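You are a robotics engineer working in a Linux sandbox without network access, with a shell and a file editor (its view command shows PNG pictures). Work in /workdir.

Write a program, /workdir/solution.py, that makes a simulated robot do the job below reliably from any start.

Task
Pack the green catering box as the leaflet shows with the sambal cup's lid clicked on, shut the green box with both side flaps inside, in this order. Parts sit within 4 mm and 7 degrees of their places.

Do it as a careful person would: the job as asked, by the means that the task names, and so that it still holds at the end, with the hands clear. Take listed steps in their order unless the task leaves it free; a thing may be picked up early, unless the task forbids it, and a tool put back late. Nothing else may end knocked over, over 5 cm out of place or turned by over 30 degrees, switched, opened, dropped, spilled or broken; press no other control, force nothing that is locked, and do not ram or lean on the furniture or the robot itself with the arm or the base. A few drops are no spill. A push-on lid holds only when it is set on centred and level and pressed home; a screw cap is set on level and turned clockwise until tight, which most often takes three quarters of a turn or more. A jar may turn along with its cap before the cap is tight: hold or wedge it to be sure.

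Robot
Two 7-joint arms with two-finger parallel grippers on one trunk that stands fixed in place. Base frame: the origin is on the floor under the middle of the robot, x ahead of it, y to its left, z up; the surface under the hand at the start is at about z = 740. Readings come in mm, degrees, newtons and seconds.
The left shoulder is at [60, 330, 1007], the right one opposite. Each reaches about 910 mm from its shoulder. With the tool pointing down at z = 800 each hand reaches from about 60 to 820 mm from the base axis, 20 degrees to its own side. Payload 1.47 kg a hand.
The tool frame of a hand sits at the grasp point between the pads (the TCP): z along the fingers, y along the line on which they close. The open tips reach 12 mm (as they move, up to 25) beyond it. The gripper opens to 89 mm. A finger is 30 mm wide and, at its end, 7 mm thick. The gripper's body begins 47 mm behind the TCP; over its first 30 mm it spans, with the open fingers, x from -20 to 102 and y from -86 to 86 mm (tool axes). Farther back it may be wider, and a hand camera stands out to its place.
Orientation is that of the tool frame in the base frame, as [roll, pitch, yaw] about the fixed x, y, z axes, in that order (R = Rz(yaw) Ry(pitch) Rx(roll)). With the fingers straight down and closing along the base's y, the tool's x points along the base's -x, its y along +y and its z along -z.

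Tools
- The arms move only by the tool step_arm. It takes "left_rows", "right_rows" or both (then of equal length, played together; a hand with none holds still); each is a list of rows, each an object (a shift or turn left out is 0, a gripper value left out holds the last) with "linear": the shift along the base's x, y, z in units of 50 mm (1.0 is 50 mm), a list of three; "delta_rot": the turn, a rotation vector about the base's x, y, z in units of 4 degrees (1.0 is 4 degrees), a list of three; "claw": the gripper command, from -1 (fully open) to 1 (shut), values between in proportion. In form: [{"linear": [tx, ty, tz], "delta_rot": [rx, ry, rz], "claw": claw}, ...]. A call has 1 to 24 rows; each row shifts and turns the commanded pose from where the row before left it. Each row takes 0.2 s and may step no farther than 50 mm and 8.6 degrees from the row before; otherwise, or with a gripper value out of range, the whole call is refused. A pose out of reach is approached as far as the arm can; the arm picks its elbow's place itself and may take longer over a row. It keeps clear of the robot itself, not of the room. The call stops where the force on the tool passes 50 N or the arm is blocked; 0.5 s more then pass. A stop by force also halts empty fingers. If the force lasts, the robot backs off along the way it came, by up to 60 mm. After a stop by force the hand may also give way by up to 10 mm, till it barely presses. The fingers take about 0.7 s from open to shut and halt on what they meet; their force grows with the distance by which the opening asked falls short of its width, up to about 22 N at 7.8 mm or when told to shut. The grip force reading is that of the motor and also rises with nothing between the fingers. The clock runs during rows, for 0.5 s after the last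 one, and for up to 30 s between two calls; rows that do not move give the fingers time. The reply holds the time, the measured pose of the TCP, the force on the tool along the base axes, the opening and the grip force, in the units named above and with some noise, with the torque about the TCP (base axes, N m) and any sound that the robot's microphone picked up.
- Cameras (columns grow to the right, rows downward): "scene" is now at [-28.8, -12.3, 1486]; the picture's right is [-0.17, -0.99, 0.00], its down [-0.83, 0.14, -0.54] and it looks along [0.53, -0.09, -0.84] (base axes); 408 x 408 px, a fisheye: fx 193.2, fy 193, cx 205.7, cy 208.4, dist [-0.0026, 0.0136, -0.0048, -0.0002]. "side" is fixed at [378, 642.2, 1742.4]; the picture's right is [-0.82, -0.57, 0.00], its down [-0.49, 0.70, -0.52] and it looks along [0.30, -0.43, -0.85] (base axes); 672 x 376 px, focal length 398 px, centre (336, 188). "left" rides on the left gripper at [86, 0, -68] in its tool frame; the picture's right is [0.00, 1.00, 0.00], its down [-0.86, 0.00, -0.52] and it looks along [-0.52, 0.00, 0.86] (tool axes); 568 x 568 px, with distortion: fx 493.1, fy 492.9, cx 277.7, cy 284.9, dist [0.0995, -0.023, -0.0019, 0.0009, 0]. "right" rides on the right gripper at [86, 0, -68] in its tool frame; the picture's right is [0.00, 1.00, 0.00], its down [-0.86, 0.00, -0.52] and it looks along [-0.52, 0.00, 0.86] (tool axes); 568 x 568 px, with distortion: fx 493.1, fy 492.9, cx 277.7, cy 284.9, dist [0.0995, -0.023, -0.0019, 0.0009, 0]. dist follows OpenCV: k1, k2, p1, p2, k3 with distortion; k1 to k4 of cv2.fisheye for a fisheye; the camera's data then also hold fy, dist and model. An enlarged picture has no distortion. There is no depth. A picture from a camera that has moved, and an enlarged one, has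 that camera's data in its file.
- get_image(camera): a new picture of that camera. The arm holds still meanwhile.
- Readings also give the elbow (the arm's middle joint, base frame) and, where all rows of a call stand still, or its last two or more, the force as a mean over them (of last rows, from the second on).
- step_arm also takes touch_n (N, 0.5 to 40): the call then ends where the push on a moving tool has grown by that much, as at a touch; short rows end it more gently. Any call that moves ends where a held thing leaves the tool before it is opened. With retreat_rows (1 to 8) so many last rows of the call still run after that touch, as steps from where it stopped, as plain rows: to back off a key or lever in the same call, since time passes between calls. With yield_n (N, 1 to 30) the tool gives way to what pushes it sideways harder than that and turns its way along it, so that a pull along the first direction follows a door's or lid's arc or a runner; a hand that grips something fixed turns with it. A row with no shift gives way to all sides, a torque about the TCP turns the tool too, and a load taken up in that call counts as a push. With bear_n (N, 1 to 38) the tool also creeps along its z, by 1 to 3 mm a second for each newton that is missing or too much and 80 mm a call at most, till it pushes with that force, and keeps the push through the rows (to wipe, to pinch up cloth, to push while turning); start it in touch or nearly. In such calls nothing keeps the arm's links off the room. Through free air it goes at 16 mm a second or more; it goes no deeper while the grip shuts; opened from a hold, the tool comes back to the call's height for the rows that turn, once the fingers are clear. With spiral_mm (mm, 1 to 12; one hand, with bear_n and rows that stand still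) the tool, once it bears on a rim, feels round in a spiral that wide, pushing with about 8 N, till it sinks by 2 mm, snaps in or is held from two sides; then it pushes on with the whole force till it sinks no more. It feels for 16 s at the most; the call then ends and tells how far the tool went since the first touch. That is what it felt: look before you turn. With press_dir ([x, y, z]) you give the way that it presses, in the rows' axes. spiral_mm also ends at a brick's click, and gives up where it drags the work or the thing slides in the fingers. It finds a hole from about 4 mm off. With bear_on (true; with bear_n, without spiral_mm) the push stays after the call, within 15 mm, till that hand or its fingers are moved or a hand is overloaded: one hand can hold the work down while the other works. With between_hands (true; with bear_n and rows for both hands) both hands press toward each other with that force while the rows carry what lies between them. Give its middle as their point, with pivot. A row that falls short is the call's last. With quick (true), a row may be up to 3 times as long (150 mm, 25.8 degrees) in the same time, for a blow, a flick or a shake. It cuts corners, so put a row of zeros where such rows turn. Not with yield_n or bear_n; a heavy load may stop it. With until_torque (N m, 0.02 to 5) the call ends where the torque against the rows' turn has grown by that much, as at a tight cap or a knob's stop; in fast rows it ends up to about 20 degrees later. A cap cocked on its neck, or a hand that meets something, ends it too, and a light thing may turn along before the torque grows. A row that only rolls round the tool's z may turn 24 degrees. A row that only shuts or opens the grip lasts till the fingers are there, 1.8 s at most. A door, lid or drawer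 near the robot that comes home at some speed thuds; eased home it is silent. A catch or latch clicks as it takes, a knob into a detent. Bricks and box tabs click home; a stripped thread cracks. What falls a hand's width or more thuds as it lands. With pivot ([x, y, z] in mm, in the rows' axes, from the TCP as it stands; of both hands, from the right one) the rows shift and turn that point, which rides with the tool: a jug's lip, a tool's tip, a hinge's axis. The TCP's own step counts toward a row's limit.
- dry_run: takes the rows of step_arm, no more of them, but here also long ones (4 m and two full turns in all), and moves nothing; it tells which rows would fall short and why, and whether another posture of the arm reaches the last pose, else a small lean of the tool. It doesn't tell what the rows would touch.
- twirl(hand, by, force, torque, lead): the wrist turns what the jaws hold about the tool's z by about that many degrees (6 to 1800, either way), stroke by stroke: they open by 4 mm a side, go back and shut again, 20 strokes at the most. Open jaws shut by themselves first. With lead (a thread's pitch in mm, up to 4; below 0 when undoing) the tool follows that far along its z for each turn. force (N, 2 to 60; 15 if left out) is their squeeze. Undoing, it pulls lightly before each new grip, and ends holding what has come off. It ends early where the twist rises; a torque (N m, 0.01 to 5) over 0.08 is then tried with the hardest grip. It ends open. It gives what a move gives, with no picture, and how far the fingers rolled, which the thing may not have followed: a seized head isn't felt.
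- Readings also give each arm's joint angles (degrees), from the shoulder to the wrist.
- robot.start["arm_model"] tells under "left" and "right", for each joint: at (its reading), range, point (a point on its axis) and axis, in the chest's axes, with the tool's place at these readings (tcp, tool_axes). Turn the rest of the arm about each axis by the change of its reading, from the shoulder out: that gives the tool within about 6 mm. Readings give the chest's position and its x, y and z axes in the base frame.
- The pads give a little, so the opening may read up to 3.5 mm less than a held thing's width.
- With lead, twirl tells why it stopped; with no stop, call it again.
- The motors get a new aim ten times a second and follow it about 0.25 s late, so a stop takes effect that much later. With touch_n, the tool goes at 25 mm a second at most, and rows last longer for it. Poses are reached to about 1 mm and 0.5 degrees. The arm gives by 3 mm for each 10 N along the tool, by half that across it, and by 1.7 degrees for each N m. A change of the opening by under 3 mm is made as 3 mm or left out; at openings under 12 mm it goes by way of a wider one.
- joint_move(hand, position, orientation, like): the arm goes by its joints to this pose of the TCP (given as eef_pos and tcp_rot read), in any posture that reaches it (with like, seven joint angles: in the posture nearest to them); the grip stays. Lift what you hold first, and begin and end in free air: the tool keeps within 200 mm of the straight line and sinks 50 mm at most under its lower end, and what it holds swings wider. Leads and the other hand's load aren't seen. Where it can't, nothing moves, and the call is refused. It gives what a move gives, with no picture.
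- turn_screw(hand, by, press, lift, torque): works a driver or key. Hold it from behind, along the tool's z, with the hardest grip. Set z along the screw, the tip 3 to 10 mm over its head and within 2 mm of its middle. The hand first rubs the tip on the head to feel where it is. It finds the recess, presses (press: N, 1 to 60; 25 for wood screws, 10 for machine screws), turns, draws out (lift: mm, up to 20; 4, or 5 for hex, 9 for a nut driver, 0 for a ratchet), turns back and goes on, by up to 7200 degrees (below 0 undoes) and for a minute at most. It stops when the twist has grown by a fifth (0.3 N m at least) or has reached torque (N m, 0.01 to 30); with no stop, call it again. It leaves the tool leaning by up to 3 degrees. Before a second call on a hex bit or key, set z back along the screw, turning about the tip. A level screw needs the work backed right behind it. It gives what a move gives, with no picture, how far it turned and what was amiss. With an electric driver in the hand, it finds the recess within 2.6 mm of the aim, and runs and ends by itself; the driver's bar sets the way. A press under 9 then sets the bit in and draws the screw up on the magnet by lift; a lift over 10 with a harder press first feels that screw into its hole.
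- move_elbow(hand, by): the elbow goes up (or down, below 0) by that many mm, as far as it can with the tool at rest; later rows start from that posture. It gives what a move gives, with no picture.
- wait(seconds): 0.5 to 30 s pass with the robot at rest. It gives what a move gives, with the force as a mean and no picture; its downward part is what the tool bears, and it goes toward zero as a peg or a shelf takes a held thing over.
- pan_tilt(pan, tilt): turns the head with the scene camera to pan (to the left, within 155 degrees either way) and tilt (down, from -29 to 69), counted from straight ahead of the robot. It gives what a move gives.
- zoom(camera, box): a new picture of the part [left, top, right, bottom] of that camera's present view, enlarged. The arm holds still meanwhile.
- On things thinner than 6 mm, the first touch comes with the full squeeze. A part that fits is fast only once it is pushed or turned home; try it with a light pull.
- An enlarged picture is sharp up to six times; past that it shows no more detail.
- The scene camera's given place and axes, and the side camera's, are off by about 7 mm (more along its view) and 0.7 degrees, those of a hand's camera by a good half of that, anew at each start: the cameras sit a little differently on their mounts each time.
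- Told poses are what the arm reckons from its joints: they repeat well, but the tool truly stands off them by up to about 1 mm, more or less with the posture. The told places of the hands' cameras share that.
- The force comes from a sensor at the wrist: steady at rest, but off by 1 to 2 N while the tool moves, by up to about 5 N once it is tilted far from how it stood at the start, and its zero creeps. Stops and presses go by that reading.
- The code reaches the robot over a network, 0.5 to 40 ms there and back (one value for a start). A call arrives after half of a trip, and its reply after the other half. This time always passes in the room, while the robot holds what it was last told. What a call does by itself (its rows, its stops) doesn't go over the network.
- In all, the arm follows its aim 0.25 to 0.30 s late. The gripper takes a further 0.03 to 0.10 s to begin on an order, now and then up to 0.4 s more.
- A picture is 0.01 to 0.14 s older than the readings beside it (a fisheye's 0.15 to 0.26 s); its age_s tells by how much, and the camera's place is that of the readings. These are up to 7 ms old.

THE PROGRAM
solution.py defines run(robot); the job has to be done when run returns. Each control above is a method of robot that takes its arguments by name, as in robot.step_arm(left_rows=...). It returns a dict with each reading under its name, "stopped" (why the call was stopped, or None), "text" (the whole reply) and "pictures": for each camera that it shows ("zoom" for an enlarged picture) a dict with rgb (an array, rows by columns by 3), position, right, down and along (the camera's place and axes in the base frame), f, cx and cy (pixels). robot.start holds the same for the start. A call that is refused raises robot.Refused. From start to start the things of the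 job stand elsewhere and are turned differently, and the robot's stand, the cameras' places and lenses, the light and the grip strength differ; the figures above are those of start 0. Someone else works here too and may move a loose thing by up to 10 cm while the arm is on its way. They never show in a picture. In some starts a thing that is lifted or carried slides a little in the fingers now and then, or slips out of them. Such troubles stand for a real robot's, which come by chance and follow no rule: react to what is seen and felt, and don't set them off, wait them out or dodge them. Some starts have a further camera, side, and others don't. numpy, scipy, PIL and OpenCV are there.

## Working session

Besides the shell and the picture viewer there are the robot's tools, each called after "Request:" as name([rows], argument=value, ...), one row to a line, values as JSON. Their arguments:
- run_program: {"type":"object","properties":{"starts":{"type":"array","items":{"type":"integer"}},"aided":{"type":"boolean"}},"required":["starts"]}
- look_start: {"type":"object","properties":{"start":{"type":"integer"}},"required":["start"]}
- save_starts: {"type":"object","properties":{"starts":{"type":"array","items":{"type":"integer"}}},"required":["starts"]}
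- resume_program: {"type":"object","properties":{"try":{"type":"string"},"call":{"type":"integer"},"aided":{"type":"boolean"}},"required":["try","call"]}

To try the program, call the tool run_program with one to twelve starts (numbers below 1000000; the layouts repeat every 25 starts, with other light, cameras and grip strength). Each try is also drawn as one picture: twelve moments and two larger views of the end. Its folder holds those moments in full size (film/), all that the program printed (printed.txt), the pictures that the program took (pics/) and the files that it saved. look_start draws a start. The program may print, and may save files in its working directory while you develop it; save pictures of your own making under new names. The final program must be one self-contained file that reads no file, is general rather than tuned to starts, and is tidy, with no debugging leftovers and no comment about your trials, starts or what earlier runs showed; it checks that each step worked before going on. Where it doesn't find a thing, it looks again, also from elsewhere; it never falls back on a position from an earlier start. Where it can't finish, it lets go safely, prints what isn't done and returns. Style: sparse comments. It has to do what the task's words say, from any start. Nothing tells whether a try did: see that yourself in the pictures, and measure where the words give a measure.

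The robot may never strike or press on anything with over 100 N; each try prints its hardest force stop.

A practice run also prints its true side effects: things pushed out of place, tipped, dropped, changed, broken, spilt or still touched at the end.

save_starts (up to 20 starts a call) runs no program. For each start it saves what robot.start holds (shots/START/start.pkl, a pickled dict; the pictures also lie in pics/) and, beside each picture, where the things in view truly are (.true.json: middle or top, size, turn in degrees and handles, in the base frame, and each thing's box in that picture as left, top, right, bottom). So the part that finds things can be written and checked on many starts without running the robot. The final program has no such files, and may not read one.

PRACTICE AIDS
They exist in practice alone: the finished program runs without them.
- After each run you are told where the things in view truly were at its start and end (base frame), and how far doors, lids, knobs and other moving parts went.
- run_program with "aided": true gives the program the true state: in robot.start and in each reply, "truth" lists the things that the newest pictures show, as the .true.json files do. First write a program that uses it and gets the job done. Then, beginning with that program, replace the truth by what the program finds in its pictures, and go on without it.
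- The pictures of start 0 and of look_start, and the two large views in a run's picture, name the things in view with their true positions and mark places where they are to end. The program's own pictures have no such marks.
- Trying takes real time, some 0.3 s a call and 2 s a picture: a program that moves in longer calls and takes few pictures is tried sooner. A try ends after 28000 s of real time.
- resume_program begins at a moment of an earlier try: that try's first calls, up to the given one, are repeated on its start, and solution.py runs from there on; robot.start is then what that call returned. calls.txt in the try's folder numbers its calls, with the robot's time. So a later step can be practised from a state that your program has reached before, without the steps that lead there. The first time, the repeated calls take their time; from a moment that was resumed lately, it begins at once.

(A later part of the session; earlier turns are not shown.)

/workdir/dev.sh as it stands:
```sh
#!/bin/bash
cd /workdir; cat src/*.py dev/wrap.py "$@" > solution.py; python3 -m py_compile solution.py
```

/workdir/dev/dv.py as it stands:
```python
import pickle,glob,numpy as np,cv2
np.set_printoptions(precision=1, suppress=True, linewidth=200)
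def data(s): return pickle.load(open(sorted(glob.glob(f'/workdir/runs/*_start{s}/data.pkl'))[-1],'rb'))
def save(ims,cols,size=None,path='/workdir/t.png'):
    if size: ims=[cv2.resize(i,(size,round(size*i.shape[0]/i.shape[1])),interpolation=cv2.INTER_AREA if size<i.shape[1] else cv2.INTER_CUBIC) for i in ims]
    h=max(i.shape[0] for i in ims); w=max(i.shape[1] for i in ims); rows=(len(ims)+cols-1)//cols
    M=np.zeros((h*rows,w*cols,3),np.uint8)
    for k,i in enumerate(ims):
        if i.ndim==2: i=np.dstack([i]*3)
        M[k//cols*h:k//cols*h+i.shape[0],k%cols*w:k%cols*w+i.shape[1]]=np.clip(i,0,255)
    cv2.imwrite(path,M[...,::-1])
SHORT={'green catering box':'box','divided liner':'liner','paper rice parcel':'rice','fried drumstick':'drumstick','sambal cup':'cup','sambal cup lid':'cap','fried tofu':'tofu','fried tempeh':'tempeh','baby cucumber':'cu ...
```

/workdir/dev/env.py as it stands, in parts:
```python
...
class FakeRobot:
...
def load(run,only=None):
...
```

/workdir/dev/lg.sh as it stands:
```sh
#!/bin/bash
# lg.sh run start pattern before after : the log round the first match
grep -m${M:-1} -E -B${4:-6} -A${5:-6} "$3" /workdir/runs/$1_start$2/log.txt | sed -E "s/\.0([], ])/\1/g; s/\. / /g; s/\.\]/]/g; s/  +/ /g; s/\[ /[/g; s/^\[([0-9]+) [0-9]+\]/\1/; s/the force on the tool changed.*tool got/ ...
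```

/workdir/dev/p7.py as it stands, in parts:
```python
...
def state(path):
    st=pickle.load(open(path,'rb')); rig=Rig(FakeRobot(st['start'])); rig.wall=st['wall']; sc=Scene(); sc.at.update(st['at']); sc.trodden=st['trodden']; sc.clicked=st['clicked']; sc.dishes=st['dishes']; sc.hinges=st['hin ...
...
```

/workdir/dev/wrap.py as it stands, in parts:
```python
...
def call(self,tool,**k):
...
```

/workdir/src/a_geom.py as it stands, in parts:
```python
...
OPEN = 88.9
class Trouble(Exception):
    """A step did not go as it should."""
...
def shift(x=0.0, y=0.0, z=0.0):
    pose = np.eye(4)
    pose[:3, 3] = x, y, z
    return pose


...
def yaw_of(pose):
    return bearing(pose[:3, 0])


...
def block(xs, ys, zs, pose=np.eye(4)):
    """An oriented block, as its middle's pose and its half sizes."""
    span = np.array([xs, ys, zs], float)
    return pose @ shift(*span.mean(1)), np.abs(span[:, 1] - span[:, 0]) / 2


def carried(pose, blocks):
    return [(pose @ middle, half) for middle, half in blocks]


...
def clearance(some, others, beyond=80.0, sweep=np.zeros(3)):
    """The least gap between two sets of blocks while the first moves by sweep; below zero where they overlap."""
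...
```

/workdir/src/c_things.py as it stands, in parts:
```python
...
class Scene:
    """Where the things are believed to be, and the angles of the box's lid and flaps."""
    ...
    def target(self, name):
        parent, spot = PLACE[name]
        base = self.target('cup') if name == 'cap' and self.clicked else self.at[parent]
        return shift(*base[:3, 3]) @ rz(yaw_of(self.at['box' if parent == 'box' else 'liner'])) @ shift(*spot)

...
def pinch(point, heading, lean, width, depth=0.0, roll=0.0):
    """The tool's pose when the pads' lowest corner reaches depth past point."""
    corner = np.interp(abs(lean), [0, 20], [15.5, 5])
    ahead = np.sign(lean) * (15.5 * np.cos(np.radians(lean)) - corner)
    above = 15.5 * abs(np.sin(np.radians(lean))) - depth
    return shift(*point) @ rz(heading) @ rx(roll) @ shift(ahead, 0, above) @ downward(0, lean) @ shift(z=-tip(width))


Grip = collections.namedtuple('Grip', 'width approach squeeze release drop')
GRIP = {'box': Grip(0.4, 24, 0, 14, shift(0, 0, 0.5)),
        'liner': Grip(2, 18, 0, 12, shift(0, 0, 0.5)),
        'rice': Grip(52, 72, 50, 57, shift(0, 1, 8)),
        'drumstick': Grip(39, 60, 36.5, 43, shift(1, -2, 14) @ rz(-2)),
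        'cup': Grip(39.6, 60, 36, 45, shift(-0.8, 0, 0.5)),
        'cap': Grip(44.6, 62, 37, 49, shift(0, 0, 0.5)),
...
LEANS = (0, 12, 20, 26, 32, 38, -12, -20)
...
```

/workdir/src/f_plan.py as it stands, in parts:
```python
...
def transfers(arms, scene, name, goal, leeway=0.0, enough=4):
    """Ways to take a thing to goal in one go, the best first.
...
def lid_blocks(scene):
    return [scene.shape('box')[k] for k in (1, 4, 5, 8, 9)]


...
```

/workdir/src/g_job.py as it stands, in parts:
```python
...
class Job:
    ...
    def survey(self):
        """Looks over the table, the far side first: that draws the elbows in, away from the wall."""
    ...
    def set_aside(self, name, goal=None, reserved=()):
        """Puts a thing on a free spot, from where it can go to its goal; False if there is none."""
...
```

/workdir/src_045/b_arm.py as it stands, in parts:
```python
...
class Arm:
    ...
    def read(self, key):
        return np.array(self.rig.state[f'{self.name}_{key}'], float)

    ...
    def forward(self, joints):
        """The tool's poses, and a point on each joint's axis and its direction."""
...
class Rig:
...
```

Request:
run_program(starts=[42,9,38], aided=true)

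```text
start 42: the program ran to its end; ended at 71 s after 39 calls; force stops 0; side effects: meal tofu broken; meal tofu is still touched; picture: runs/051_start42/film.png
truly, at the start (base frame, mm): green catering box middle [392.0, -38.0, 769.0], turned 171.0 degrees; divided liner middle [424.0, 204.0, 753.0], turned -125.0 degrees; paper rice parcel middle [705.0, 269.0, 764.0], turned -103.0 degrees; baby cucumber middle [707.0, -245.0, 756.0], turned 28.0 degrees; fried drumstick middle [681.0, 162.0, 760.0], turned -95.0 degrees; sambal cup middle [654.0, -86.0, 755.0], turned -58.0 degrees; fried tofu middle [747.0, -296.0, 758.0], turned -57.0 degrees; fried tempeh middle [785.0, -345.0, 760.0], turned -48.0 degrees; sambal cup lid middle [506.0, -320.0, 745.0], turned -144.0 degrees; box lid middle [378.0, -123.0, 865.0], turned to -8.1 degrees (shut 97.0, open 0.0); lid side flap middle [257.0, -101.0, 856.0], turned to -0.0 degrees (shut 101.0, open 0.0); lid side flap middle [500.0, -141.0, 856.0], turned to -0.0 degrees (shut 101.0, open 0.0); shallow steel dish middle [690.0, 206.0, 746.0], turned -103.0 degrees
truly, at the end (base frame, mm): green catering box middle [392.0, -38.0, 769.0], turned 171.0 degrees; divided liner middle [424.0, 204.0, 753.0], turned -125.0 degrees; paper rice parcel middle [705.0, 269.0, 764.0], turned -103.0 degrees; baby cucumber middle [707.0, -245.0, 756.0], turned 28.0 degrees; fried drumstick middle [681.0, 162.0, 760.0], turned -95.0 degrees; sambal cup middle [654.0, -86.0, 755.0], turned -58.0 degrees; fried tofu middle [745.0, -293.0, 827.0], turned -55.0 degrees; fried tempeh middle [785.0, -345.0, 760.0], turned -48.0 degrees; sambal cup lid middle [506.0, -320.0, 745.0], turned -144.0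 degrees; shallow steel dish middle [747.0, -296.0, 746.0], turned -52.0 degrees; sweet soy bottle middle [921.0, -450.0, 829.0], turned -90.0 degrees; lid side flap middle [500.0, -141.0, 856.0], turned to -0.0 degrees (shut 101.0, open 0.0); box lid middle [378.0, -123.0, 865.0], turned to -8.1 degrees (shut 97.0, open 0.0)
truly, parts that move: box lid turns from 97 (shut) to 0 (open) degrees: -8.1 at the start, -8.1 to -8.1 on the way, -8.1 at the end; lid side flap turns from 101 (shut) to 0 (open) degrees: -0 at the start, -0 to -0 on the way, -0 at the end; lid side flap turns from 101 (shut) to 0 (open) degrees: -0 at the start, -0 to -0 on the way, -0 at the end; lid side flap turns from 101 (shut) to 0 (open) degrees: -0 at the start, -0 to -0 on the way, -0 at the end
2.4/21.4/4.1 2.5/18.8/18.5 2.4/21.1/1.0 3.0/21.1/0.3!
t=71 cpu=21

start 9: the program ran to its end; ended at 102 s after 53 calls; force stops 0; side effects: meal tofu broken; meal tofu is still touched; picture: runs/051_start9/film.png
truly, at the start (base frame, mm): green catering box middle [513.0, -25.0, 769.0], turned 26.0 degrees; divided liner middle [457.0, 224.0, 753.0], turned -152.0 degrees; paper rice parcel middle [727.0, 370.0, 764.0], turned -88.0 degrees; baby cucumber middle [654.0, -207.0, 756.0], turned -13.0 degrees; fried drumstick middle [731.0, 260.0, 760.0], turned -80.0 degrees; sambal cup middle [769.0, -41.0, 755.0], turned 76.0 degrees; fried tofu middle [651.0, -272.0, 758.0], turned -98.0 degrees; fried tempeh middle [648.0, -335.0, 760.0], turned -89.0 degrees; sambal cup lid middle [471.0, -265.0, 745.0], turned 83.0 degrees; box lid middle [475.0, 53.0, 865.0], turned to -8.1 degrees (shut 97.0, open 0.0); lid side flap middle [366.0, -2.0, 856.0],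 turned to -0.0 degrees (shut 101.0, open 0.0); lid side flap middle [587.0, 104.0, 856.0], turned to -0.0 degrees (shut 101.0, open 0.0)
truly, at the end (base frame, mm): green catering box middle [513.0, -25.0, 769.0], turned 26.0 degrees; divided liner middle [457.0, 224.0, 753.0], turned -152.0 degrees; paper rice parcel middle [727.0, 370.0, 764.0], turned -88.0 degrees; baby cucumber middle [654.0, -207.0, 756.0], turned -13.0 degrees; fried drumstick middle [731.0, 260.0, 760.0], turned -80.0 degrees; sambal cup middle [769.0, -41.0, 755.0], turned 76.0 degrees; fried tofu middle [650.0, -273.0, 826.0], turned -96.0 degrees; fried tempeh middle [648.0, -335.0, 760.0], turned -89.0 degrees; sambal cup lid middle [471.0, -265.0, 745.0], turned 83.0 degrees; shallow steel dish middle [651.0, -272.0, 746.0], turned -93.0 degrees; sweet soy bottle middle [971.0, -450.0, 829.0], turned -90.0 degrees; box lid middle [475.0, 53.0, 865.0], turned to -8.1 degrees (shut 97.0, open 0.0); lid side flap middle [587.0, 104.0, 856.0], turned to -0.0 degrees (shut 101.0, open 0.0); lid side flap middle [366.0, -2.0, 856.0], turned to -0.0 degrees (shut 101.0, open 0.0)
truly, parts that move: box lid turns from 97 (shut) to 0 (open) degrees: -8.1 at the start, -8.1 to -8.1 on the way, -8.1 at the end; lid side flap turns from 101 (shut) to 0 (open) degrees: -0 at the start, -0 to -0 on the way, -0 at the end; lid side flap turns from 101 (shut) to 0 (open) degrees: -0 at the start, -0 to -0 on the way, -0 at the end; lid side flap turns from 101 (shut) to 0 (open) degrees: -0 at the start, -0 to -0 on the way, -0 at the end
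2.4/22.0/3.6 2.6/22.0/4.2 2.6/21.6/3.9 2.7/22.0/3.7 2.4/21.6/4.2 2.6/22.0/3.4 2.4/22.0/4.4 2.6/21.6/4.1 2.4/22.0/3.5 3.3/21.6/1.9! 3.0/21.2/1.4 3.2/20.8/1.7 2.4/21.2/0.9
t=102 cpu=22

start 38: the program ran to its end; ended at 67 s after 36 calls; force stops 0; side effects: meal tofu broken; meal tofu is still touched; picture: runs/051_start38/film.png
truly, at the start (base frame, mm): green catering box middle [449.0, 11.0, 769.0], turned -10.0 degrees; divided liner middle [460.0, 241.0, 753.0], turned -102.0 degrees; paper rice parcel middle [690.0, 282.0, 764.0], turned -103.0 degrees; baby cucumber middle [608.0, -199.0, 756.0], turned 18.0 degrees; fried drumstick middle [666.0, 175.0, 760.0], turned -95.0 degrees; sambal cup middle [463.0, -155.0, 755.0], turned -16.0 degrees; fried tofu middle [638.0, -257.0, 758.0], turned -67.0 degrees; fried tempeh middle [667.0, -313.0, 760.0], turned -58.0 degrees; sambal cup lid middle [833.0, -93.0, 745.0], turned 7.0 degrees; lid side flap middle [342.0, 115.0, 856.0], turned to -0.0 degrees (shut 101.0, open 0.0); box lid middle [463.0, 96.0, 865.0], turned to -8.1 degrees (shut 97.0, open 0.0); lid side flap middle [584.0, 74.0, 856.0], turned to -0.0 degrees (shut 101.0, open 0.0); shallow steel dish middle [638.0, -257.0, 746.0], turned -62.0 degrees
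truly, at the end (base frame, mm): green catering box middle [449.0, 11.0, 769.0], turned -10.0 degrees; divided liner middle [460.0, 241.0, 753.0], turned -102.0 degrees; paper rice parcel middle [690.0, 282.0, 764.0], turned -103.0 degrees; baby cucumber middle [608.0, -199.0, 756.0], turned 18.0 degrees; fried drumstick middle [666.0, 175.0, 760.0], turned -95.0 degrees; sambal cup middle [463.0, -155.0, 755.0], turned -16.0 degrees; fried tofu middle [638.0, -258.0, 826.0], turned -66.0 degrees; fried tempeh middle [667.0, -313.0, 760.0], turned -58.0 degrees; sambal cup lid middle [833.0, -93.0, 745.0], turned 7.0 degrees; shallow steel dish middle [638.0, -257.0, 746.0], turned -62.0 degrees; sweet soy bottle middle [921.0, -400.0, 829.0], turned -90.0 degrees; lid side flap middle [584.0, 74.0, 856.0], turned to -0.0 degrees (shut 101.0, open 0.0); box lid middle [463.0, 96.0, 865.0], turned to -8.1 degrees (shut 97.0, open 0.0); lid side flap middle [342.0, 115.0, 856.0], turned to -0.0 degrees (shut 101.0, open 0.0)
truly, parts that move: lid side flap turns from 101 (shut) to 0 (open) degrees: -0 at the start, -0 to -0 on the way, -0 at the end; box lid turns from 97 (shut) to 0 (open) degrees: -8.1 at the start, -8.1 to -8.1 on the way, -8.1 at the end; lid side flap turns from 101 (shut) to 0 (open) degrees: -0 at the start, -0 to -0 on the way, -0 at the end
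2.4/18.3/18.6 2.4/21.1/1.3 3.0/20.7/0.1!
t=67 cpu=23
```

```bash
cd /workdir
cat > dev/x7.py <<'E'
def claw(w): return float(np.clip(1-2*w/OPEN,-1,1))
def rows(job,arm,rs,**k):
    t=job.rig.state['time']; r=job.rig.call('step_arm',**{f'{arm.name}_rows':rs},**k)
    return f"{r['time']-t:.1f}/{arm.width:.1f}/{arm.read('finger_force'):.1f}"+('!' if r['stopped'] else '')
LONG=[False]
def close_on(job,arm,name,grip):
    out=[]; dice=np.random.default_rng(1)
    for i in range(25):
        if LONG[0]:
            rows(job,arm,[{'claw':claw(59)}]); _time.sleep(dice.uniform(0,0.1))
            out.append(rows(job,arm,[{'claw':claw(50)}]))
        else:
            rows(job,arm,[{'claw':claw(34)}]); a=rows(job,arm,[{'claw':claw(25.8)}]); _time.sleep(dice.uniform(0,0.1))
            out.append(a[:9]+rows(job,arm,[{'claw':claw(23.8)}]))
    print(LONG,*out)
    raise Trouble('done')
Job.close_on=close_on
_grasps=grasps
def grasps(name):
    poses,d=_grasps(name)
    if name=='tofu' and LONG[0]: return np.array([pinch((0,0,14.5),h,lean,52) for h in (0,180) for lean in LEANS]),d
    return poses,d
def _run(robot):
    job=Job(robot); job.survey()
    LONG[0]=round(TR['tofu']['centre'][0]) not in (747,651,638)
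    if LONG[0]: GRIP['tofu']=Grip(52,72,50,58,shift(0,0,10))
    with contextlib.suppress(Trouble): job.set_aside('tofu')
    TR.clear()
E
./dev.sh dev/x7.py
```

```text
(no output)
```

Request:
run_program(starts=[42,9,38,11,7,3], aided=true)

```text
start 42: the program ran to its end; ended at 132 s after 102 calls; force stops 0; side effects: meal tofu is still touched; picture: runs/052_start42/film.png
truly, at the start (base frame, mm): green catering box middle [392.0, -38.0, 769.0], turned 171.0 degrees; divided liner middle [424.0, 204.0, 753.0], turned -125.0 degrees; paper rice parcel middle [705.0, 269.0, 764.0], turned -103.0 degrees; baby cucumber middle [707.0, -245.0, 756.0], turned 28.0 degrees; fried drumstick middle [681.0, 162.0, 760.0], turned -95.0 degrees; sambal cup middle [654.0, -86.0, 755.0], turned -58.0 degrees; fried tofu middle [747.0, -296.0, 758.0], turned -57.0 degrees; fried tempeh middle [785.0, -345.0, 760.0], turned -48.0 degrees; sambal cup lid middle [506.0, -320.0, 745.0], turned -144.0 degrees; box lid middle [378.0, -123.0, 865.0], turned to -8.1 degrees (shut 97.0, open 0.0); lid side flap middle [257.0, -101.0, 856.0], turned to -0.0 degrees (shut 101.0, open 0.0); lid side flap middle [500.0, -141.0, 856.0], turned to -0.0 degrees (shut 101.0, open 0.0); shallow steel dish middle [690.0, 206.0, 746.0], turned -103.0 degrees
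truly, at the end (base frame, mm): green catering box middle [392.0, -38.0, 769.0], turned 171.0 degrees; divided liner middle [424.0, 204.0, 753.0], turned -125.0 degrees; paper rice parcel middle [705.0, 269.0, 764.0], turned -103.0 degrees; baby cucumber middle [707.0, -244.0, 756.0], turned 28.0 degrees; fried drumstick middle [681.0, 162.0, 760.0], turned -95.0 degrees; sambal cup middle [654.0, -86.0, 755.0], turned -58.0 degrees; fried tofu middle [747.0, -292.0, 826.0], turned -55.0 degrees; fried tempeh middle [785.0, -345.0, 760.0], turned -48.0 degrees; sambal cup lid middle [506.0, -320.0, 745.0], turned -144.0 degrees; shallow steel dish middle [747.0, -296.0, 746.0], turned -52.0 degrees; sweet soy bottle middle [921.0, -450.0, 829.0], turned -90.0 degrees; lid side flap middle [500.0, -141.0, 856.0], turned to -0.0 degrees (shut 101.0, open 0.0); box lid middle [378.0, -123.0, 865.0], turned to -8.1 degrees (shut 97.0, open 0.0)
truly, parts that move: box lid turns from 97 (shut) to 0 (open) degrees: -8.1 at the start, -8.1 to -8.1 on the way, -8.1 at the end; lid side flap turns from 101 (shut) to 0 (open) degrees: -0 at the start, -0 to -0 on the way, -0 at the end; lid side flap turns from 101 (shut) to 0 (open) degrees: -0 at the start, -0 to -0 on the way, -0 at the end; lid side flap turns from 101 (shut) to 0 (open) degrees: -0 at the start, -0 to -0 on the way, -0 at the end
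[False] 1.0/25.7/1.4/23.8/1.5 0.9/25.7/1.1/23.1/1.7 0.9/26.1/0.8/23.8/1.2 1.0/25.7/1.4/23.1/1.7 1.0/26.4/0.8/24.1/1.1 1.0/25.7/1.3/23.8/1.6 0.9/25.7/1.1/23.1/1.8 0.9/26.1/1.4/23.8/1.4 0.9/25.7/1.1/23.1/1.8 1.0/25.7/1.0/23.1/1.8 0.9/26.1/1.4/23.8/1.4 1.0/25.7/0.8/23.1/1.7 1.0/25.7/1.0/23.1/2.0 1.0/26.1/0.8/23.8/1.5 1.0/25.7/1.3/23.1/2.0 1.0/26.4/0.8/23.8/1.4 1.0/25.7/1.3/23.8/1.3 1.0/25.7/1.0/23.1/2.0 0.9/26.1/0.8/23.8/1.7 1.0/25.7/1.3/23.1/1.1 0.9/25.7/1.1/23.1/1.8 0.9/26.1/1.4/23.8/1.2 1.0/25.7/1.4/23.1/1.7 1.0/25.7/1.1/23.1/2.0 0.9/26.1/0.9/23.8/1.0
t=132 cpu=24

start 9: the program ran to its end; ended at 129 s after 105 calls; force stops 0; side effects: none; picture: runs/052_start9/film.png
truly, at the start (base frame, mm): green catering box middle [513.0, -25.0, 769.0], turned 26.0 degrees; divided liner middle [457.0, 224.0, 753.0], turned -152.0 degrees; paper rice parcel middle [727.0, 370.0, 764.0], turned -88.0 degrees; baby cucumber middle [654.0, -207.0, 756.0], turned -13.0 degrees; fried drumstick middle [731.0, 260.0, 760.0], turned -80.0 degrees; sambal cup middle [769.0, -41.0, 755.0], turned 76.0 degrees; fried tofu middle [651.0, -272.0, 758.0], turned -98.0 degrees; fried tempeh middle [648.0, -335.0, 760.0], turned -89.0 degrees; sambal cup lid middle [471.0, -265.0, 745.0], turned 83.0 degrees; box lid middle [475.0, 53.0, 865.0], turned to -8.1 degrees (shut 97.0, open 0.0); lid side flap middle [366.0, -2.0, 856.0], turned to -0.0 degrees (shut 101.0, open 0.0); lid side flap middle [587.0, 104.0, 856.0], turned to -0.0 degrees (shut 101.0, open 0.0)
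truly, at the end (base frame, mm): green catering box middle [513.0, -25.0, 769.0], turned 26.0 degrees; divided liner middle [457.0, 224.0, 753.0], turned -152.0 degrees; paper rice parcel middle [727.0, 370.0, 764.0], turned -88.0 degrees; baby cucumber middle [654.0, -207.0, 756.0], turned -13.0 degrees; fried drumstick middle [731.0, 260.0, 760.0], turned -80.0 degrees; sambal cup middle [769.0, -41.0, 755.0], turned 76.0 degrees; fried tofu middle [651.0, -273.0, 758.0], turned -96.0 degrees; fried tempeh middle [648.0, -335.0, 760.0], turned -89.0 degrees; sambal cup lid middle [471.0, -265.0, 745.0], turned 83.0 degrees; shallow steel dish middle [651.0, -272.0, 746.0], turned -93.0 degrees; sweet soy bottle middle [971.0, -450.0, 829.0], turned -90.0 degrees; box lid middle [475.0, 53.0, 865.0], turned to -8.1 degrees (shut 97.0, open 0.0); lid side flap middle [587.0, 104.0, 856.0], turned to -0.0 degrees (shut 101.0, open 0.0); lid side flap middle [366.0, -2.0, 856.0], turned to -0.0 degrees (shut 101.0, open 0.0)
truly, parts that move: box lid turns from 97 (shut) to 0 (open) degrees: -8.1 at the start, -8.1 to -8.1 on the way, -8.1 at the end; lid side flap turns from 101 (shut) to 0 (open) degrees: -0 at the start, -0 to -0 on the way, -0 at the end; lid side flap turns from 101 (shut) to 0 (open) degrees: -0 at the start, -0 to -0 on the way, -0 at the end; lid side flap turns from 101 (shut) to 0 (open) degrees: -0 at the start, -0 to -0 on the way, -0 at the end
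[False] 1.4/26.0/1.7/24.0/0.1! 1.0/26.0/0.9/23.2/0.3 1.0/25.2/0.8/25.2/0.0 0.9/25.2/0.9/25.2/0.0 1.0/25.2/0.8/25.2/0.1 0.9/25.2/0.9/25.2/0.0 1.0/25.2/0.8/25.2/0.0 1.0/25.2/0.8/25.2/0.1 0.9/25.2/0.8/25.2/0.1 1.0/25.2/0.7/25.2/0.1 1.0/25.2/0.8/25.2/0.0 1.0/25.2/0.8/25.2/0.1 1.0/25.2/0.8/25.2/0.1 1.1/25.2/0.9/25.2/0.0 0.9/25.2/0.8/25.2/0.1 1.0/25.2/0.8/25.2/0.0 1.0/25.2/0.8/25.2/0.1 0.9/26.4/1.4/23.2/0.4 0.9/25.2/0.8/25.2/0.2 0.9/25.2/0.8/25.2/0.1 1.0/25.2/0.8/25.2/0.1 1.0/25.2/0.8/25.2/0.0 1.0/25.2/0.8/25.2/0.1 0.9/25.2/0.9/25.2/0.0 0.9/25.2/0.9/25.2/0.1
t=129 cpu=25

start 38: the program ran to its end; ended at 134 s after 105 calls; force stops 0; side effects: meal tofu is still touched; picture: runs/052_start38/film.png
truly, at the start (base frame, mm): green catering box middle [449.0, 11.0, 769.0], turned -10.0 degrees; divided liner middle [460.0, 241.0, 753.0], turned -102.0 degrees; paper rice parcel middle [690.0, 282.0, 764.0], turned -103.0 degrees; baby cucumber middle [608.0, -199.0, 756.0], turned 18.0 degrees; fried drumstick middle [666.0, 175.0, 760.0], turned -95.0 degrees; sambal cup middle [463.0, -155.0, 755.0], turned -16.0 degrees; fried tofu middle [638.0, -257.0, 758.0], turned -67.0 degrees; fried tempeh middle [667.0, -313.0, 760.0], turned -58.0 degrees; sambal cup lid middle [833.0, -93.0, 745.0], turned 7.0 degrees; lid side flap middle [342.0, 115.0, 856.0], turned to -0.0 degrees (shut 101.0, open 0.0); box lid middle [463.0, 96.0, 865.0], turned to -8.1 degrees (shut 97.0, open 0.0); lid side flap middle [584.0, 74.0, 856.0], turned to -0.0 degrees (shut 101.0, open 0.0); shallow steel dish middle [638.0, -257.0, 746.0], turned -62.0 degrees
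truly, at the end (base frame, mm): green catering box middle [449.0, 11.0, 769.0], turned -10.0 degrees; divided liner middle [460.0, 241.0, 753.0], turned -102.0 degrees; paper rice parcel middle [690.0, 282.0, 764.0], turned -103.0 degrees; baby cucumber middle [608.0, -199.0, 756.0], turned 18.0 degrees; fried drumstick middle [666.0, 175.0, 760.0], turned -95.0 degrees; sambal cup middle [463.0, -155.0, 755.0], turned -16.0 degrees; fried tofu middle [638.0, -258.0, 826.0], turned -65.0 degrees; fried tempeh middle [667.0, -313.0, 760.0], turned -58.0 degrees; sambal cup lid middle [833.0, -93.0, 745.0], turned 7.0 degrees; shallow steel dish middle [638.0, -257.0, 746.0], turned -62.0 degrees; sweet soy bottle middle [921.0, -400.0, 829.0], turned -90.0 degrees; lid side flap middle [584.0, 74.0, 856.0], turned to -0.0 degrees (shut 101.0, open 0.0); box lid middle [463.0, 96.0, 865.0], turned to -8.1 degrees (shut 97.0, open 0.0); lid side flap middle [342.0, 115.0, 856.0], turned to -0.0 degrees (shut 101.0, open 0.0)
truly, parts that move: lid side flap turns from 101 (shut) to 0 (open) degrees: -0 at the start, -0 to -0 on the way, -0 at the end; box lid turns from 97 (shut) to 0 (open) degrees: -8.1 at the start, -8.1 to -8.1 on the way, -8.1 at the end; lid side flap turns from 101 (shut) to 0 (open) degrees: -0 at the start, -0 to -0 on the way, -0 at the end
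[False] 1.0/26.1/1.3/23.8/1.9 1.0/25.7/1.0/23.0/1.5 1.0/26.1/1.3/23.8/1.5 1.0/25.7/1.0/23.8/1.4 1.0/25.7/1.0/23.0/2.1 0.9/26.1/0.8/23.8/1.6 0.9/25.7/1.4/23.8/1.4 1.0/25.7/0.9/23.0/1.7 0.9/26.1/0.8/23.8/1.5 0.9/25.7/1.3/23.8/1.2 1.0/25.7/1.0/23.0/1.8 1.0/26.1/1.3/23.8/0.8 1.0/25.7/1.3/23.8/1.9 1.0/25.7/0.8/23.0/1.7 1.0/26.1/1.3/23.8/1.7 1.0/25.7/1.3/23.8/1.6 1.0/25.7/0.9/23.0/1.7 0.9/26.1/1.3/23.8/1.7 0.9/25.7/1.3/23.0/1.4 0.9/25.7/1.0/23.0/1.8 1.0/26.1/1.3/23.8/1.0 0.9/25.7/1.0/23.8/1.9 1.0/25.7/1.0/23.0/2.0 0.9/26.5/1.4/24.2/1.1 1.0/25.7/1.4/23.8/1.5
t=134 cpu=25

start 11: the program ran to its end; ended at 113 s after 80 calls; force stops 0; side effects: meal tofu is still touched; picture: runs/052_start11/film.png
truly, at the start (base frame, mm): green catering box middle [560.0, 6.0, 769.0], turned -16.0 degrees; divided liner middle [484.0, 232.0, 753.0], turned -105.0 degrees; paper rice parcel middle [735.0, 320.0, 764.0], turned -81.0 degrees; baby cucumber middle [769.0, -221.0, 756.0], turned -5.0 degrees; fried drumstick middle [752.0, 212.0, 760.0], turned -73.0 degrees; sambal cup middle [452.0, -209.0, 755.0], turned 15.0 degrees; fried tofu middle [775.0, -285.0, 758.0], turned -90.0 degrees; fried tempeh middle [780.0, -348.0, 760.0], turned -81.0 degrees; sambal cup lid middle [774.0, -18.0, 745.0], turned -177.0 degrees; lid side flap middle [465.0, 122.0, 856.0], turned to -0.0 degrees (shut 101.0, open 0.0); box lid middle [584.0, 89.0, 865.0], turned to -8.1 degrees (shut 97.0, open 0.0); lid side flap middle [701.0, 53.0, 856.0], turned to -0.0 degrees (shut 101.0, open 0.0)
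truly, at the end (base frame, mm): green catering box middle [560.0, 6.0, 769.0], turned -16.0 degrees; divided liner middle [484.0, 232.0, 753.0], turned -105.0 degrees; paper rice parcel middle [735.0, 320.0, 764.0], turned -81.0 degrees; baby cucumber middle [769.0, -221.0, 756.0], turned -5.0 degrees; fried drumstick middle [752.0, 212.0, 760.0], turned -73.0 degrees; sambal cup middle [452.0, -209.0, 755.0], turned 15.0 degrees; fried tofu middle [773.0, -282.0, 828.0], turned -97.0 degrees; fried tempeh middle [780.0, -348.0, 760.0], turned -81.0 degrees; sambal cup lid middle [774.0, -18.0, 745.0], turned -177.0 degrees; shallow steel dish middle [775.0, -285.0, 746.0], turned -85.0 degrees; sweet soy bottle middle [971.0, -400.0, 829.0], turned -90.0 degrees; lid side flap middle [701.0, 53.0, 856.0], turned to -0.0 degrees (shut 101.0, open 0.0); lid side flap middle [465.0, 122.0, 856.0], turned to -0.0 degrees (shut 101.0, open 0.0); box lid middle [584.0, 89.0, 865.0], turned to -8.1 degrees (shut 97.0, open 0.0)
truly, parts that move: lid side flap turns from 101 (shut) to 0 (open) degrees: -0 at the start, -0 to -0 on the way, -0 at the end; box lid turns from 97 (shut) to 0 (open) degrees: -8.1 at the start, -8.1 to -8.1 on the way, -8.1 at the end; lid side flap turns from 101 (shut) to 0 (open) degrees: -0 at the start, -0 to -0 on the way, -0 at the end; lid side flap turns from 101 (shut) to 0 (open) degrees: -0 at the start, -0 to -0 on the way, -0 at the end
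[True] 1.2/50.8/1.5 1.0/50.5/2.1 1.5/51.1/1.0! 1.0/50.5/1.3 1.0/50.5/1.7 1.2/49.3/2.5 1.7/51.1/0.8! 1.0/50.8/2.1 1.0/50.5/2.0 1.6/50.5/1.5! 1.1/50.5/2.0 1.6/50.8/1.7! 1.2/50.5/1.4 1.5/51.5/2.7! 1.6/52.4/0.7! 1.2/48.7/2.4 1.2/50.5/1.3 1.2/48.7/2.2 1.0/50.5/1.3 1.6/52.7/0.4! 1.1/50.5/2.0 1.2/49.6/1.9 1.2/49.6/1.4 2.3/51.1/0.0! 1.1/50.5/1.6
t=113 cpu=24

start 7: the program ran to its end; ended at 114 s after 81 calls; force stops 0; side effects: none; picture: runs/052_start7/film.png
truly, at the start (base frame, mm): green catering box middle [572.0, 22.0, 769.0], turned -91.0 degrees; divided liner middle [423.0, 340.0, 753.0], turned -163.0 degrees; paper rice parcel middle [718.0, 375.0, 764.0], turned -89.0 degrees; baby cucumber middle [787.0, -109.0, 756.0], turned -25.0 degrees; fried drumstick middle [719.0, 265.0, 760.0], turned -81.0 degrees; sambal cup middle [488.0, -226.0, 755.0], turned -159.0 degrees; fried tofu middle [771.0, -172.0, 758.0], turned -110.0 degrees; fried tempeh middle [754.0, -233.0, 760.0], turned -101.0 degrees; sambal cup lid middle [581.0, -344.0, 745.0], turned 122.0 degrees; lid side flap middle [654.0, -103.0, 856.0], turned to -0.0 degrees (shut 101.0, open 0.0); lid side flap middle [658.0, 143.0, 856.0], turned to -0.0 degrees (shut 101.0, open 0.0); box lid middle [658.0, 20.0, 865.0], turned to -8.1 degrees (shut 97.0, open 0.0); shallow steel dish middle [771.0, -172.0, 746.0], turned -105.0 degrees; shallow steel dish middle [719.0, 310.0, 746.0], turned -89.0 degrees
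truly, at the end (base frame, mm): green catering box middle [572.0, 22.0, 769.0], turned -91.0 degrees; divided liner middle [423.0, 340.0, 753.0], turned -163.0 degrees; paper rice parcel middle [718.0, 375.0, 764.0], turned -89.0 degrees; baby cucumber middle [787.0, -109.0, 756.0], turned -25.0 degrees; fried drumstick middle [719.0, 265.0, 760.0], turned -81.0 degrees; sambal cup middle [488.0, -226.0, 755.0], turned -159.0 degrees; fried tofu middle [774.0, -166.0, 758.0], turned -119.0 degrees; fried tempeh middle [754.0, -233.0, 760.0], turned -101.0 degrees; sambal cup lid middle [581.0, -344.0, 745.0], turned 122.0 degrees; shallow steel dish middle [771.0, -172.0, 746.0], turned -105.0 degrees; lid side flap middle [654.0, -103.0, 856.0], turned to -0.0 degrees (shut 101.0, open 0.0); box lid middle [658.0, 20.0, 865.0], turned to -8.1 degrees (shut 97.0, open 0.0); sweet soy bottle middle [921.0, -400.0, 829.0], turned -90.0 degrees; lid side flap middle [658.0, 143.0, 856.0], turned to -0.0 degrees (shut 101.0, open 0.0)
truly, parts that move: lid side flap turns from 101 (shut) to 0 (open) degrees: -0 at the start, -0 to -0 on the way, -0 at the end; lid side flap turns from 101 (shut) to 0 (open) degrees: -0 at the start, -0 to -0 on the way, -0 at the end; box lid turns from 97 (shut) to 0 (open) degrees: -8.1 at the start, -8.1 to -8.1 on the way, -8.1 at the end
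[True] 1.0/50.4/2.0 1.7/50.4/0.9! 1.6/50.4/1.6! 1.6/50.4/1.6! 0.9/50.8/1.5 1.0/50.4/1.2 1.0/50.8/1.6 1.0/50.0/1.4 1.1/50.4/1.0 1.0/50.0/1.4 1.0/50.4/0.9 1.8/50.4/1.4! 1.9/50.8/1.3! 1.0/50.0/1.7 1.0/50.4/1.1 1.0/50.0/0.9 1.0/50.4/1.0 1.8/50.8/1.0! 1.0/50.0/0.8 1.0/50.4/1.2 1.1/48.0/13.4 1.0/50.0/0.8 1.0/50.4/0.7 1.7/50.0/0.5! 1.1/50.4/1.6
t=114 cpu=25

start 3: the program ran to its end; ended at 113 s after 81 calls; force stops 0; side effects: none; picture: runs/052_start3/film.png
truly, at the start (base frame, mm): green catering box middle [506.0, 7.0, 769.0], turned 111.0 degrees; divided liner middle [439.0, 311.0, 753.0], turned 115.0 degrees; paper rice parcel middle [726.0, 358.0, 764.0], turned -106.0 degrees; baby cucumber middle [679.0, -246.0, 756.0], turned 12.0 degrees; fried drumstick middle [696.0, 252.0, 760.0], turned -98.0 degrees; sambal cup middle [438.0, -223.0, 755.0], turned -96.0 degrees; fried tofu middle [703.0, -306.0, 758.0], turned -73.0 degrees; fried tempeh middle [727.0, -364.0, 760.0], turned -64.0 degrees; sambal cup lid middle [505.0, -176.0, 745.0], turned -8.0 degrees; box lid middle [426.0, -24.0, 865.0], turned to -8.1 degrees (shut 97.0, open 0.0); lid side flap middle [472.0, -138.0, 856.0], turned to -0.0 degrees (shut 101.0, open 0.0); lid side flap middle [384.0, 92.0, 856.0], turned to -0.0 degrees (shut 101.0, open 0.0)
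truly, at the end (base frame, mm): green catering box middle [506.0, 7.0, 769.0], turned 111.0 degrees; divided liner middle [439.0, 311.0, 753.0], turned 115.0 degrees; paper rice parcel middle [726.0, 358.0, 764.0], turned -106.0 degrees; baby cucumber middle [679.0, -246.0, 756.0], turned 12.0 degrees; fried drumstick middle [696.0, 252.0, 760.0], turned -98.0 degrees; sambal cup middle [438.0, -223.0, 755.0], turned -96.0 degrees; fried tofu middle [702.0, -303.0, 758.0], turned -80.0 degrees; fried tempeh middle [727.0, -364.0, 760.0], turned -64.0 degrees; sambal cup lid middle [505.0, -176.0, 745.0], turned -8.0 degrees; shallow steel dish middle [703.0, -306.0, 746.0], turned -68.0 degrees; sweet soy bottle middle [921.0, -400.0, 829.0], turned -90.0 degrees; lid side flap middle [472.0, -138.0, 856.0], turned to -0.0 degrees (shut 101.0, open 0.0); lid side flap middle [384.0, 92.0, 856.0], turned to -0.0 degrees (shut 101.0, open 0.0); box lid middle [426.0, -24.0, 865.0], turned to -8.1 degrees (shut 97.0, open 0.0)
truly, parts that move: box lid turns from 97 (shut) to 0 (open) degrees: -8.1 at the start, -8.1 to -8.1 on the way, -8.1 at the end; lid side flap turns from 101 (shut) to 0 (open) degrees: -0 at the start, -0 to -0 on the way, -0 at the end; lid side flap turns from 101 (shut) to 0 (open) degrees: -0 at the start, -0 to -0 on the way, -0 at the end
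[True] 1.0/50.8/1.7 1.1/50.5/1.6 0.9/50.8/1.2 1.0/50.5/1.5 1.5/50.5/1.2 1.5/50.8/1.8 1.7/50.5/2.1 1.7/50.5/1.2 1.0/50.5/2.1 1.1/50.8/5.2 1.0/50.5/1.1 1.6/50.5/0.7 1.0/50.8/1.5 1.0/50.5/1.6 1.0/50.8/1.5 1.0/50.5/1.3 1.0/50.0/1.1 1.0/50.8/1.8 0.9/50.5/1.8 1.1/50.8/3.6 1.1/50.5/0.9 1.2/50.5/8.6 1.0/50.5/1.3 2.0/50.5/1.6 1.0/50.8/1.3
t=113 cpu=24
```

```bash
cd /workdir
cat dev/ed.py; grep -iE "leant|side eff" runs/048_start38/printed.txt | cut -c1-300; M=1 dev/lg.sh 048 38 "take drumstick" 2 22; M=1 dev/lg.sh 048 38 "NOWAY" 12 6;  ls runs/048_start38/*.pkl
```

```text
def sub(path,old,new):
    path='/workdir/'+path; s=open(path).read(); assert s.count(old)==1,(path,old,s.count(old)); open(path,'w').write(s.replace(old,new))
def between(path,a,b,new):
    path='/workdir/'+path; s=open(path).read(); i=s.index(a); j=s.index(b,i) if b else len(s); open(path,'w').write(s[:i]+new+s[j:])
148 RESULT line[1 -0.3 -0.5]-1 believed [0.9 0.3] l[42,-14,3,142,-22,36,51] r[-5,-18,0,103,13,96,85]
148 pack drumstick
148 take drumstick
151 fit drumstick [41] 0.95 moved 2.6 err [1.8 2.4 0 ] 0.2 
154 fit drumstick [42] 0.86 moved 2.3 err [-0.2 1.3 0 ] -0 
156 STOP step_arm stopped in row 5 (right hand): the arm was blocked (forearm on something outside) l[-6,-18,0,102,13,96,85] r[39,62,3,62,10,23,-58]
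156 TEXT step_arm the right forearm leant on something, up to 39 N
156 TEXT step_arm hardest press of base, trunk or arm so far: 39 N
156 TEXT step_arm stops so far: 1
157 TROUBLE in take stopped in row 5 (right hand): the arm was blocked (forearm on something outside)
158 hunt drumstick
163 search drumstick 2 0.91 err [-0.1 0.1 -0.1] -0.0
172 LOCATE drumstick [45, 46, 47, 48] 0.93 tilt 0 true 0 err [-0.1 -0.2 0 ] in False
172 inspect
178 fit box [49, 50] 0.91 moved 1.4 err [-0.3 0.2 -0.5] -0.5 [111.3 1.2 -0.1]
178 fit box [49] 0.92 moved 1 err [0.7 0.3 -0.5] -0.5 [111.4 1.4 -0.6]
178 fit box [50] 0.98 moved 0.1 err [-0.3 0.2 -0.5] -0.5 [111.1 -2 -0.9]
178 fit liner [49, 50] 0.71 moved 0 err [-0.6 0.2 -0 ] 0.2 
178 pack drumstick
178 take drumstick
182 fit drumstick [51] 0.94 moved 0.4 err [0.2 0.3 0 ] -0.2 
639 shut
639 look_round_box
652 fit box [131, 132, 133, 134, 135, 136] 0.66 moved 0.7 err [0.5 0.5 -0.5] -0.3 [111.1 -3 -1.8]
652 fit box [131, 132, 133, 134, 135, 136] 0.64 moved 0.7 err [0.5 0.5 -0.5] -0.3 [110.1 -3.6 -2.4]
652 fit box [131, 132, 133, 134, 135, 136] 0.74 moved 0.6 err [0.5 0.4 -0.5] -0.4 [113.5 -2.3 -1 ]
652 fit box [131, 132, 133, 134, 135, 136] 0.70 moved 0.5 err [0.6 0.3 -0.5] -0.4 [118.1 3.8 2 ]
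652 tuck_in
653 grip 34 33.5 0.0
655 fit box [137] 0.86 moved 0.9 err [1.2 -0.2 -0.5] -0.3 [113.5 -0.6 -1 ]
657 grip 3.5 3.5 0.2
659 grip 12 12.1 0.0
661 grip 34 33.5 0.0
662 NOWAY right [447.8 0.8 1085.6] l[20,18,-4,104,14,78,35] r[31,2,-4,100,32,78,-95] [599.7 -54.6 951.1] 1
662 NOWAY right [447.8 0.8 1085.6] l[20,18,-4,104,14,78,35] r[31,2,-4,100,32,78,-95] [599.7 -54.6 951.1] 1
662 unfork
668 TROUBLE in tuck_in the right hand has no free way
668 TROUBLE in shut the right hand has no free way
runs/048_start38/noway_662.pkl
runs/048_start38/noway_693.pkl
runs/048_start38/noway_723.pkl
runs/048_start38/noway_753.pkl
runs/048_start38/noway_783.pkl
runs/048_start38/noway_813.pkl
runs/048_start38/noway_843.pkl
runs/048_start38/noway_873.pkl
runs/048_start38/shots.pkl
runs/048_start38/state_148.pkl
runs/048_start38/state_241.pkl
runs/048_start38/state_281.pkl
runs/048_start38/state_341.pkl
runs/048_start38/state_412.pkl
runs/048_start38/state_491.pkl
runs/048_start38/state_548.pkl
runs/048_start38/state_639.pkl
```

```bash
cd /workdir && export OMP_NUM_THREADS=1 OPENBLAS_NUM_THREADS=1; grep -E "^15[3-7] " runs/048_start38/trace.txt | cut -c1-150; grep -E "took|RESULT|take " runs/048_start38/log.txt | grep took | cut -c1-80 | head -12
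cat > dev/q1.py <<'E'
exec(open('/workdir/dev/env.py').read())
import pickle
st=pickle.load(open('/workdir/runs/048_start38/state_148.pkl','rb')); rig=Rig(FakeRobot(st['start'])); rig.wall=st['wall']
sc=Scene(); sc.at=st['at']; sc.hinges=st['hinges']; sc.dishes=st['dishes']; sc.trodden=st['trodden']
print(sc.hinges, sc.at['box'][:3,3], yaw_of(sc.at['box']))
a=rig.right; P,pts,ax=a.forward(np.array([[39,62,3,62,10,23,-58.]])); print(P[0,:3,3]); print(pts[0]); 
for b in carried(sc.at['box'],lid_blocks(sc)): print('lid',b[0][:3,3],b[1])
for r in (0,):
  seg=np.linspace(pts[0,3],pts[0,5],12)
  for p in seg: print(p, round(clearance([block((0,.1),(0,.1),(0,.1),shift(*p))],carried(sc.at['box'],lid_blocks(sc)),300)))
for w in transfers(rig.arms,sc,'drumstick',sc.target('drumstick')): print(w.arm.name,w.cost)
E
timeout 100 python3 dev/q1.py
```

```text
153 pack/take joint 0 1.8s r [662.6 192.1 848.4] [39, 56, 2, 65, 10, 29, -58] w60.1 g0.0 F[0.  0.4 0.4]
155 pack/take step_ 1 1.6s r [661.  193.7 826.6] [39, 57, 2, 66, 10, 25, -58] w60.1 g0.0 F[0.  0.4 0.8]
156 pack/take step_ 5 2.9s r [673.9 198.4 810.6] [39, 62, 3, 62, 10, 23, -58] w60.1 g0.0 F[0.2 0.3 0.9]
157 pack/take step_ 3 1.1s r [660.5 193.4 846.8] [39, 55, 2, 66, 9, 28, -57] w60.1 g0.0 F[0.1 0.5 0.6]
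[32 53]   took left 90/0 cost 10 width 2.0 force 24.1
[60 81]   took left 0/0 cost 12 width 0.4 force 23.5
[101 134]   took left 0/-12 cost 33 width 2.0 force 24.3
[132 169]   took left 0/0 cost 10 width 2.0 force 24.0
[194 278]   took left 0/0 cost 60 width 38.2 force 4.7
[257 355]   took left 270/0 cost 12 width 51.5 force 6.5
[296 402]   took right 180/0 cost 7 width 39.8 force 18.1
[355 478]   took right 180/26 cost 61 width 44.9 force 27.4
[426 544]   took right 90/0 cost 23 width 21.1 force 5.2
[504 639]   took right 90/0 cost 5 width 19.5 force 6.1
[559 702]   took right 180/12 cost 50 width 24.2 force 4.2
[106.4  -2.   -0.9] [433.5  36.8 740. ] -74.27155607895108
[667.2 205.2 806.5]
[[  60.  -329.9 1006.9]
 [  60.  -329.9 1006.9]
 [ 261.  -167.2 1144.5]
 [ 278.5 -149.5 1098.2]
 [ 523.9   67.1  971.3]
 [ 523.9   67.1  971.3]
 [ 614.9  139.7  930.7]]
lid [521.   61.4 864.6] [101.9  71.2   2.2]
lid [480.2 180.4 839.8] [23.8 32.5  1.8]
lid [496.9 172.9 888.8] [12.  18.5  1.8]
lid [547.9 -61.5 839.9] [23.8 32.5  1.8]
lid [558.4 -46.3 888.9] [12.  18.5  1.8]
[ 278.5 -149.5 1098.2] 300
[ 300.8 -129.8 1086.7] 300
[ 323.1 -110.1 1075.1] 284
[ 345.4  -90.4 1063.6] 255
[ 367.8  -70.7 1052. ] 226
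[ 390.1  -51.1 1040.5] 197
[ 412.4  -31.4 1029. ] 168
[ 434.7  -11.7 1017.4] 139
[ 457.     8.  1005.9] 110
[479.3  27.7 994.3] 81
[501.6  47.4 982.8] 52
[523.9  67.1 971.3] 38
left 59.77210513757785
left 64.69255800299959
left 68.8891105435045
right 134.8109721378356
```

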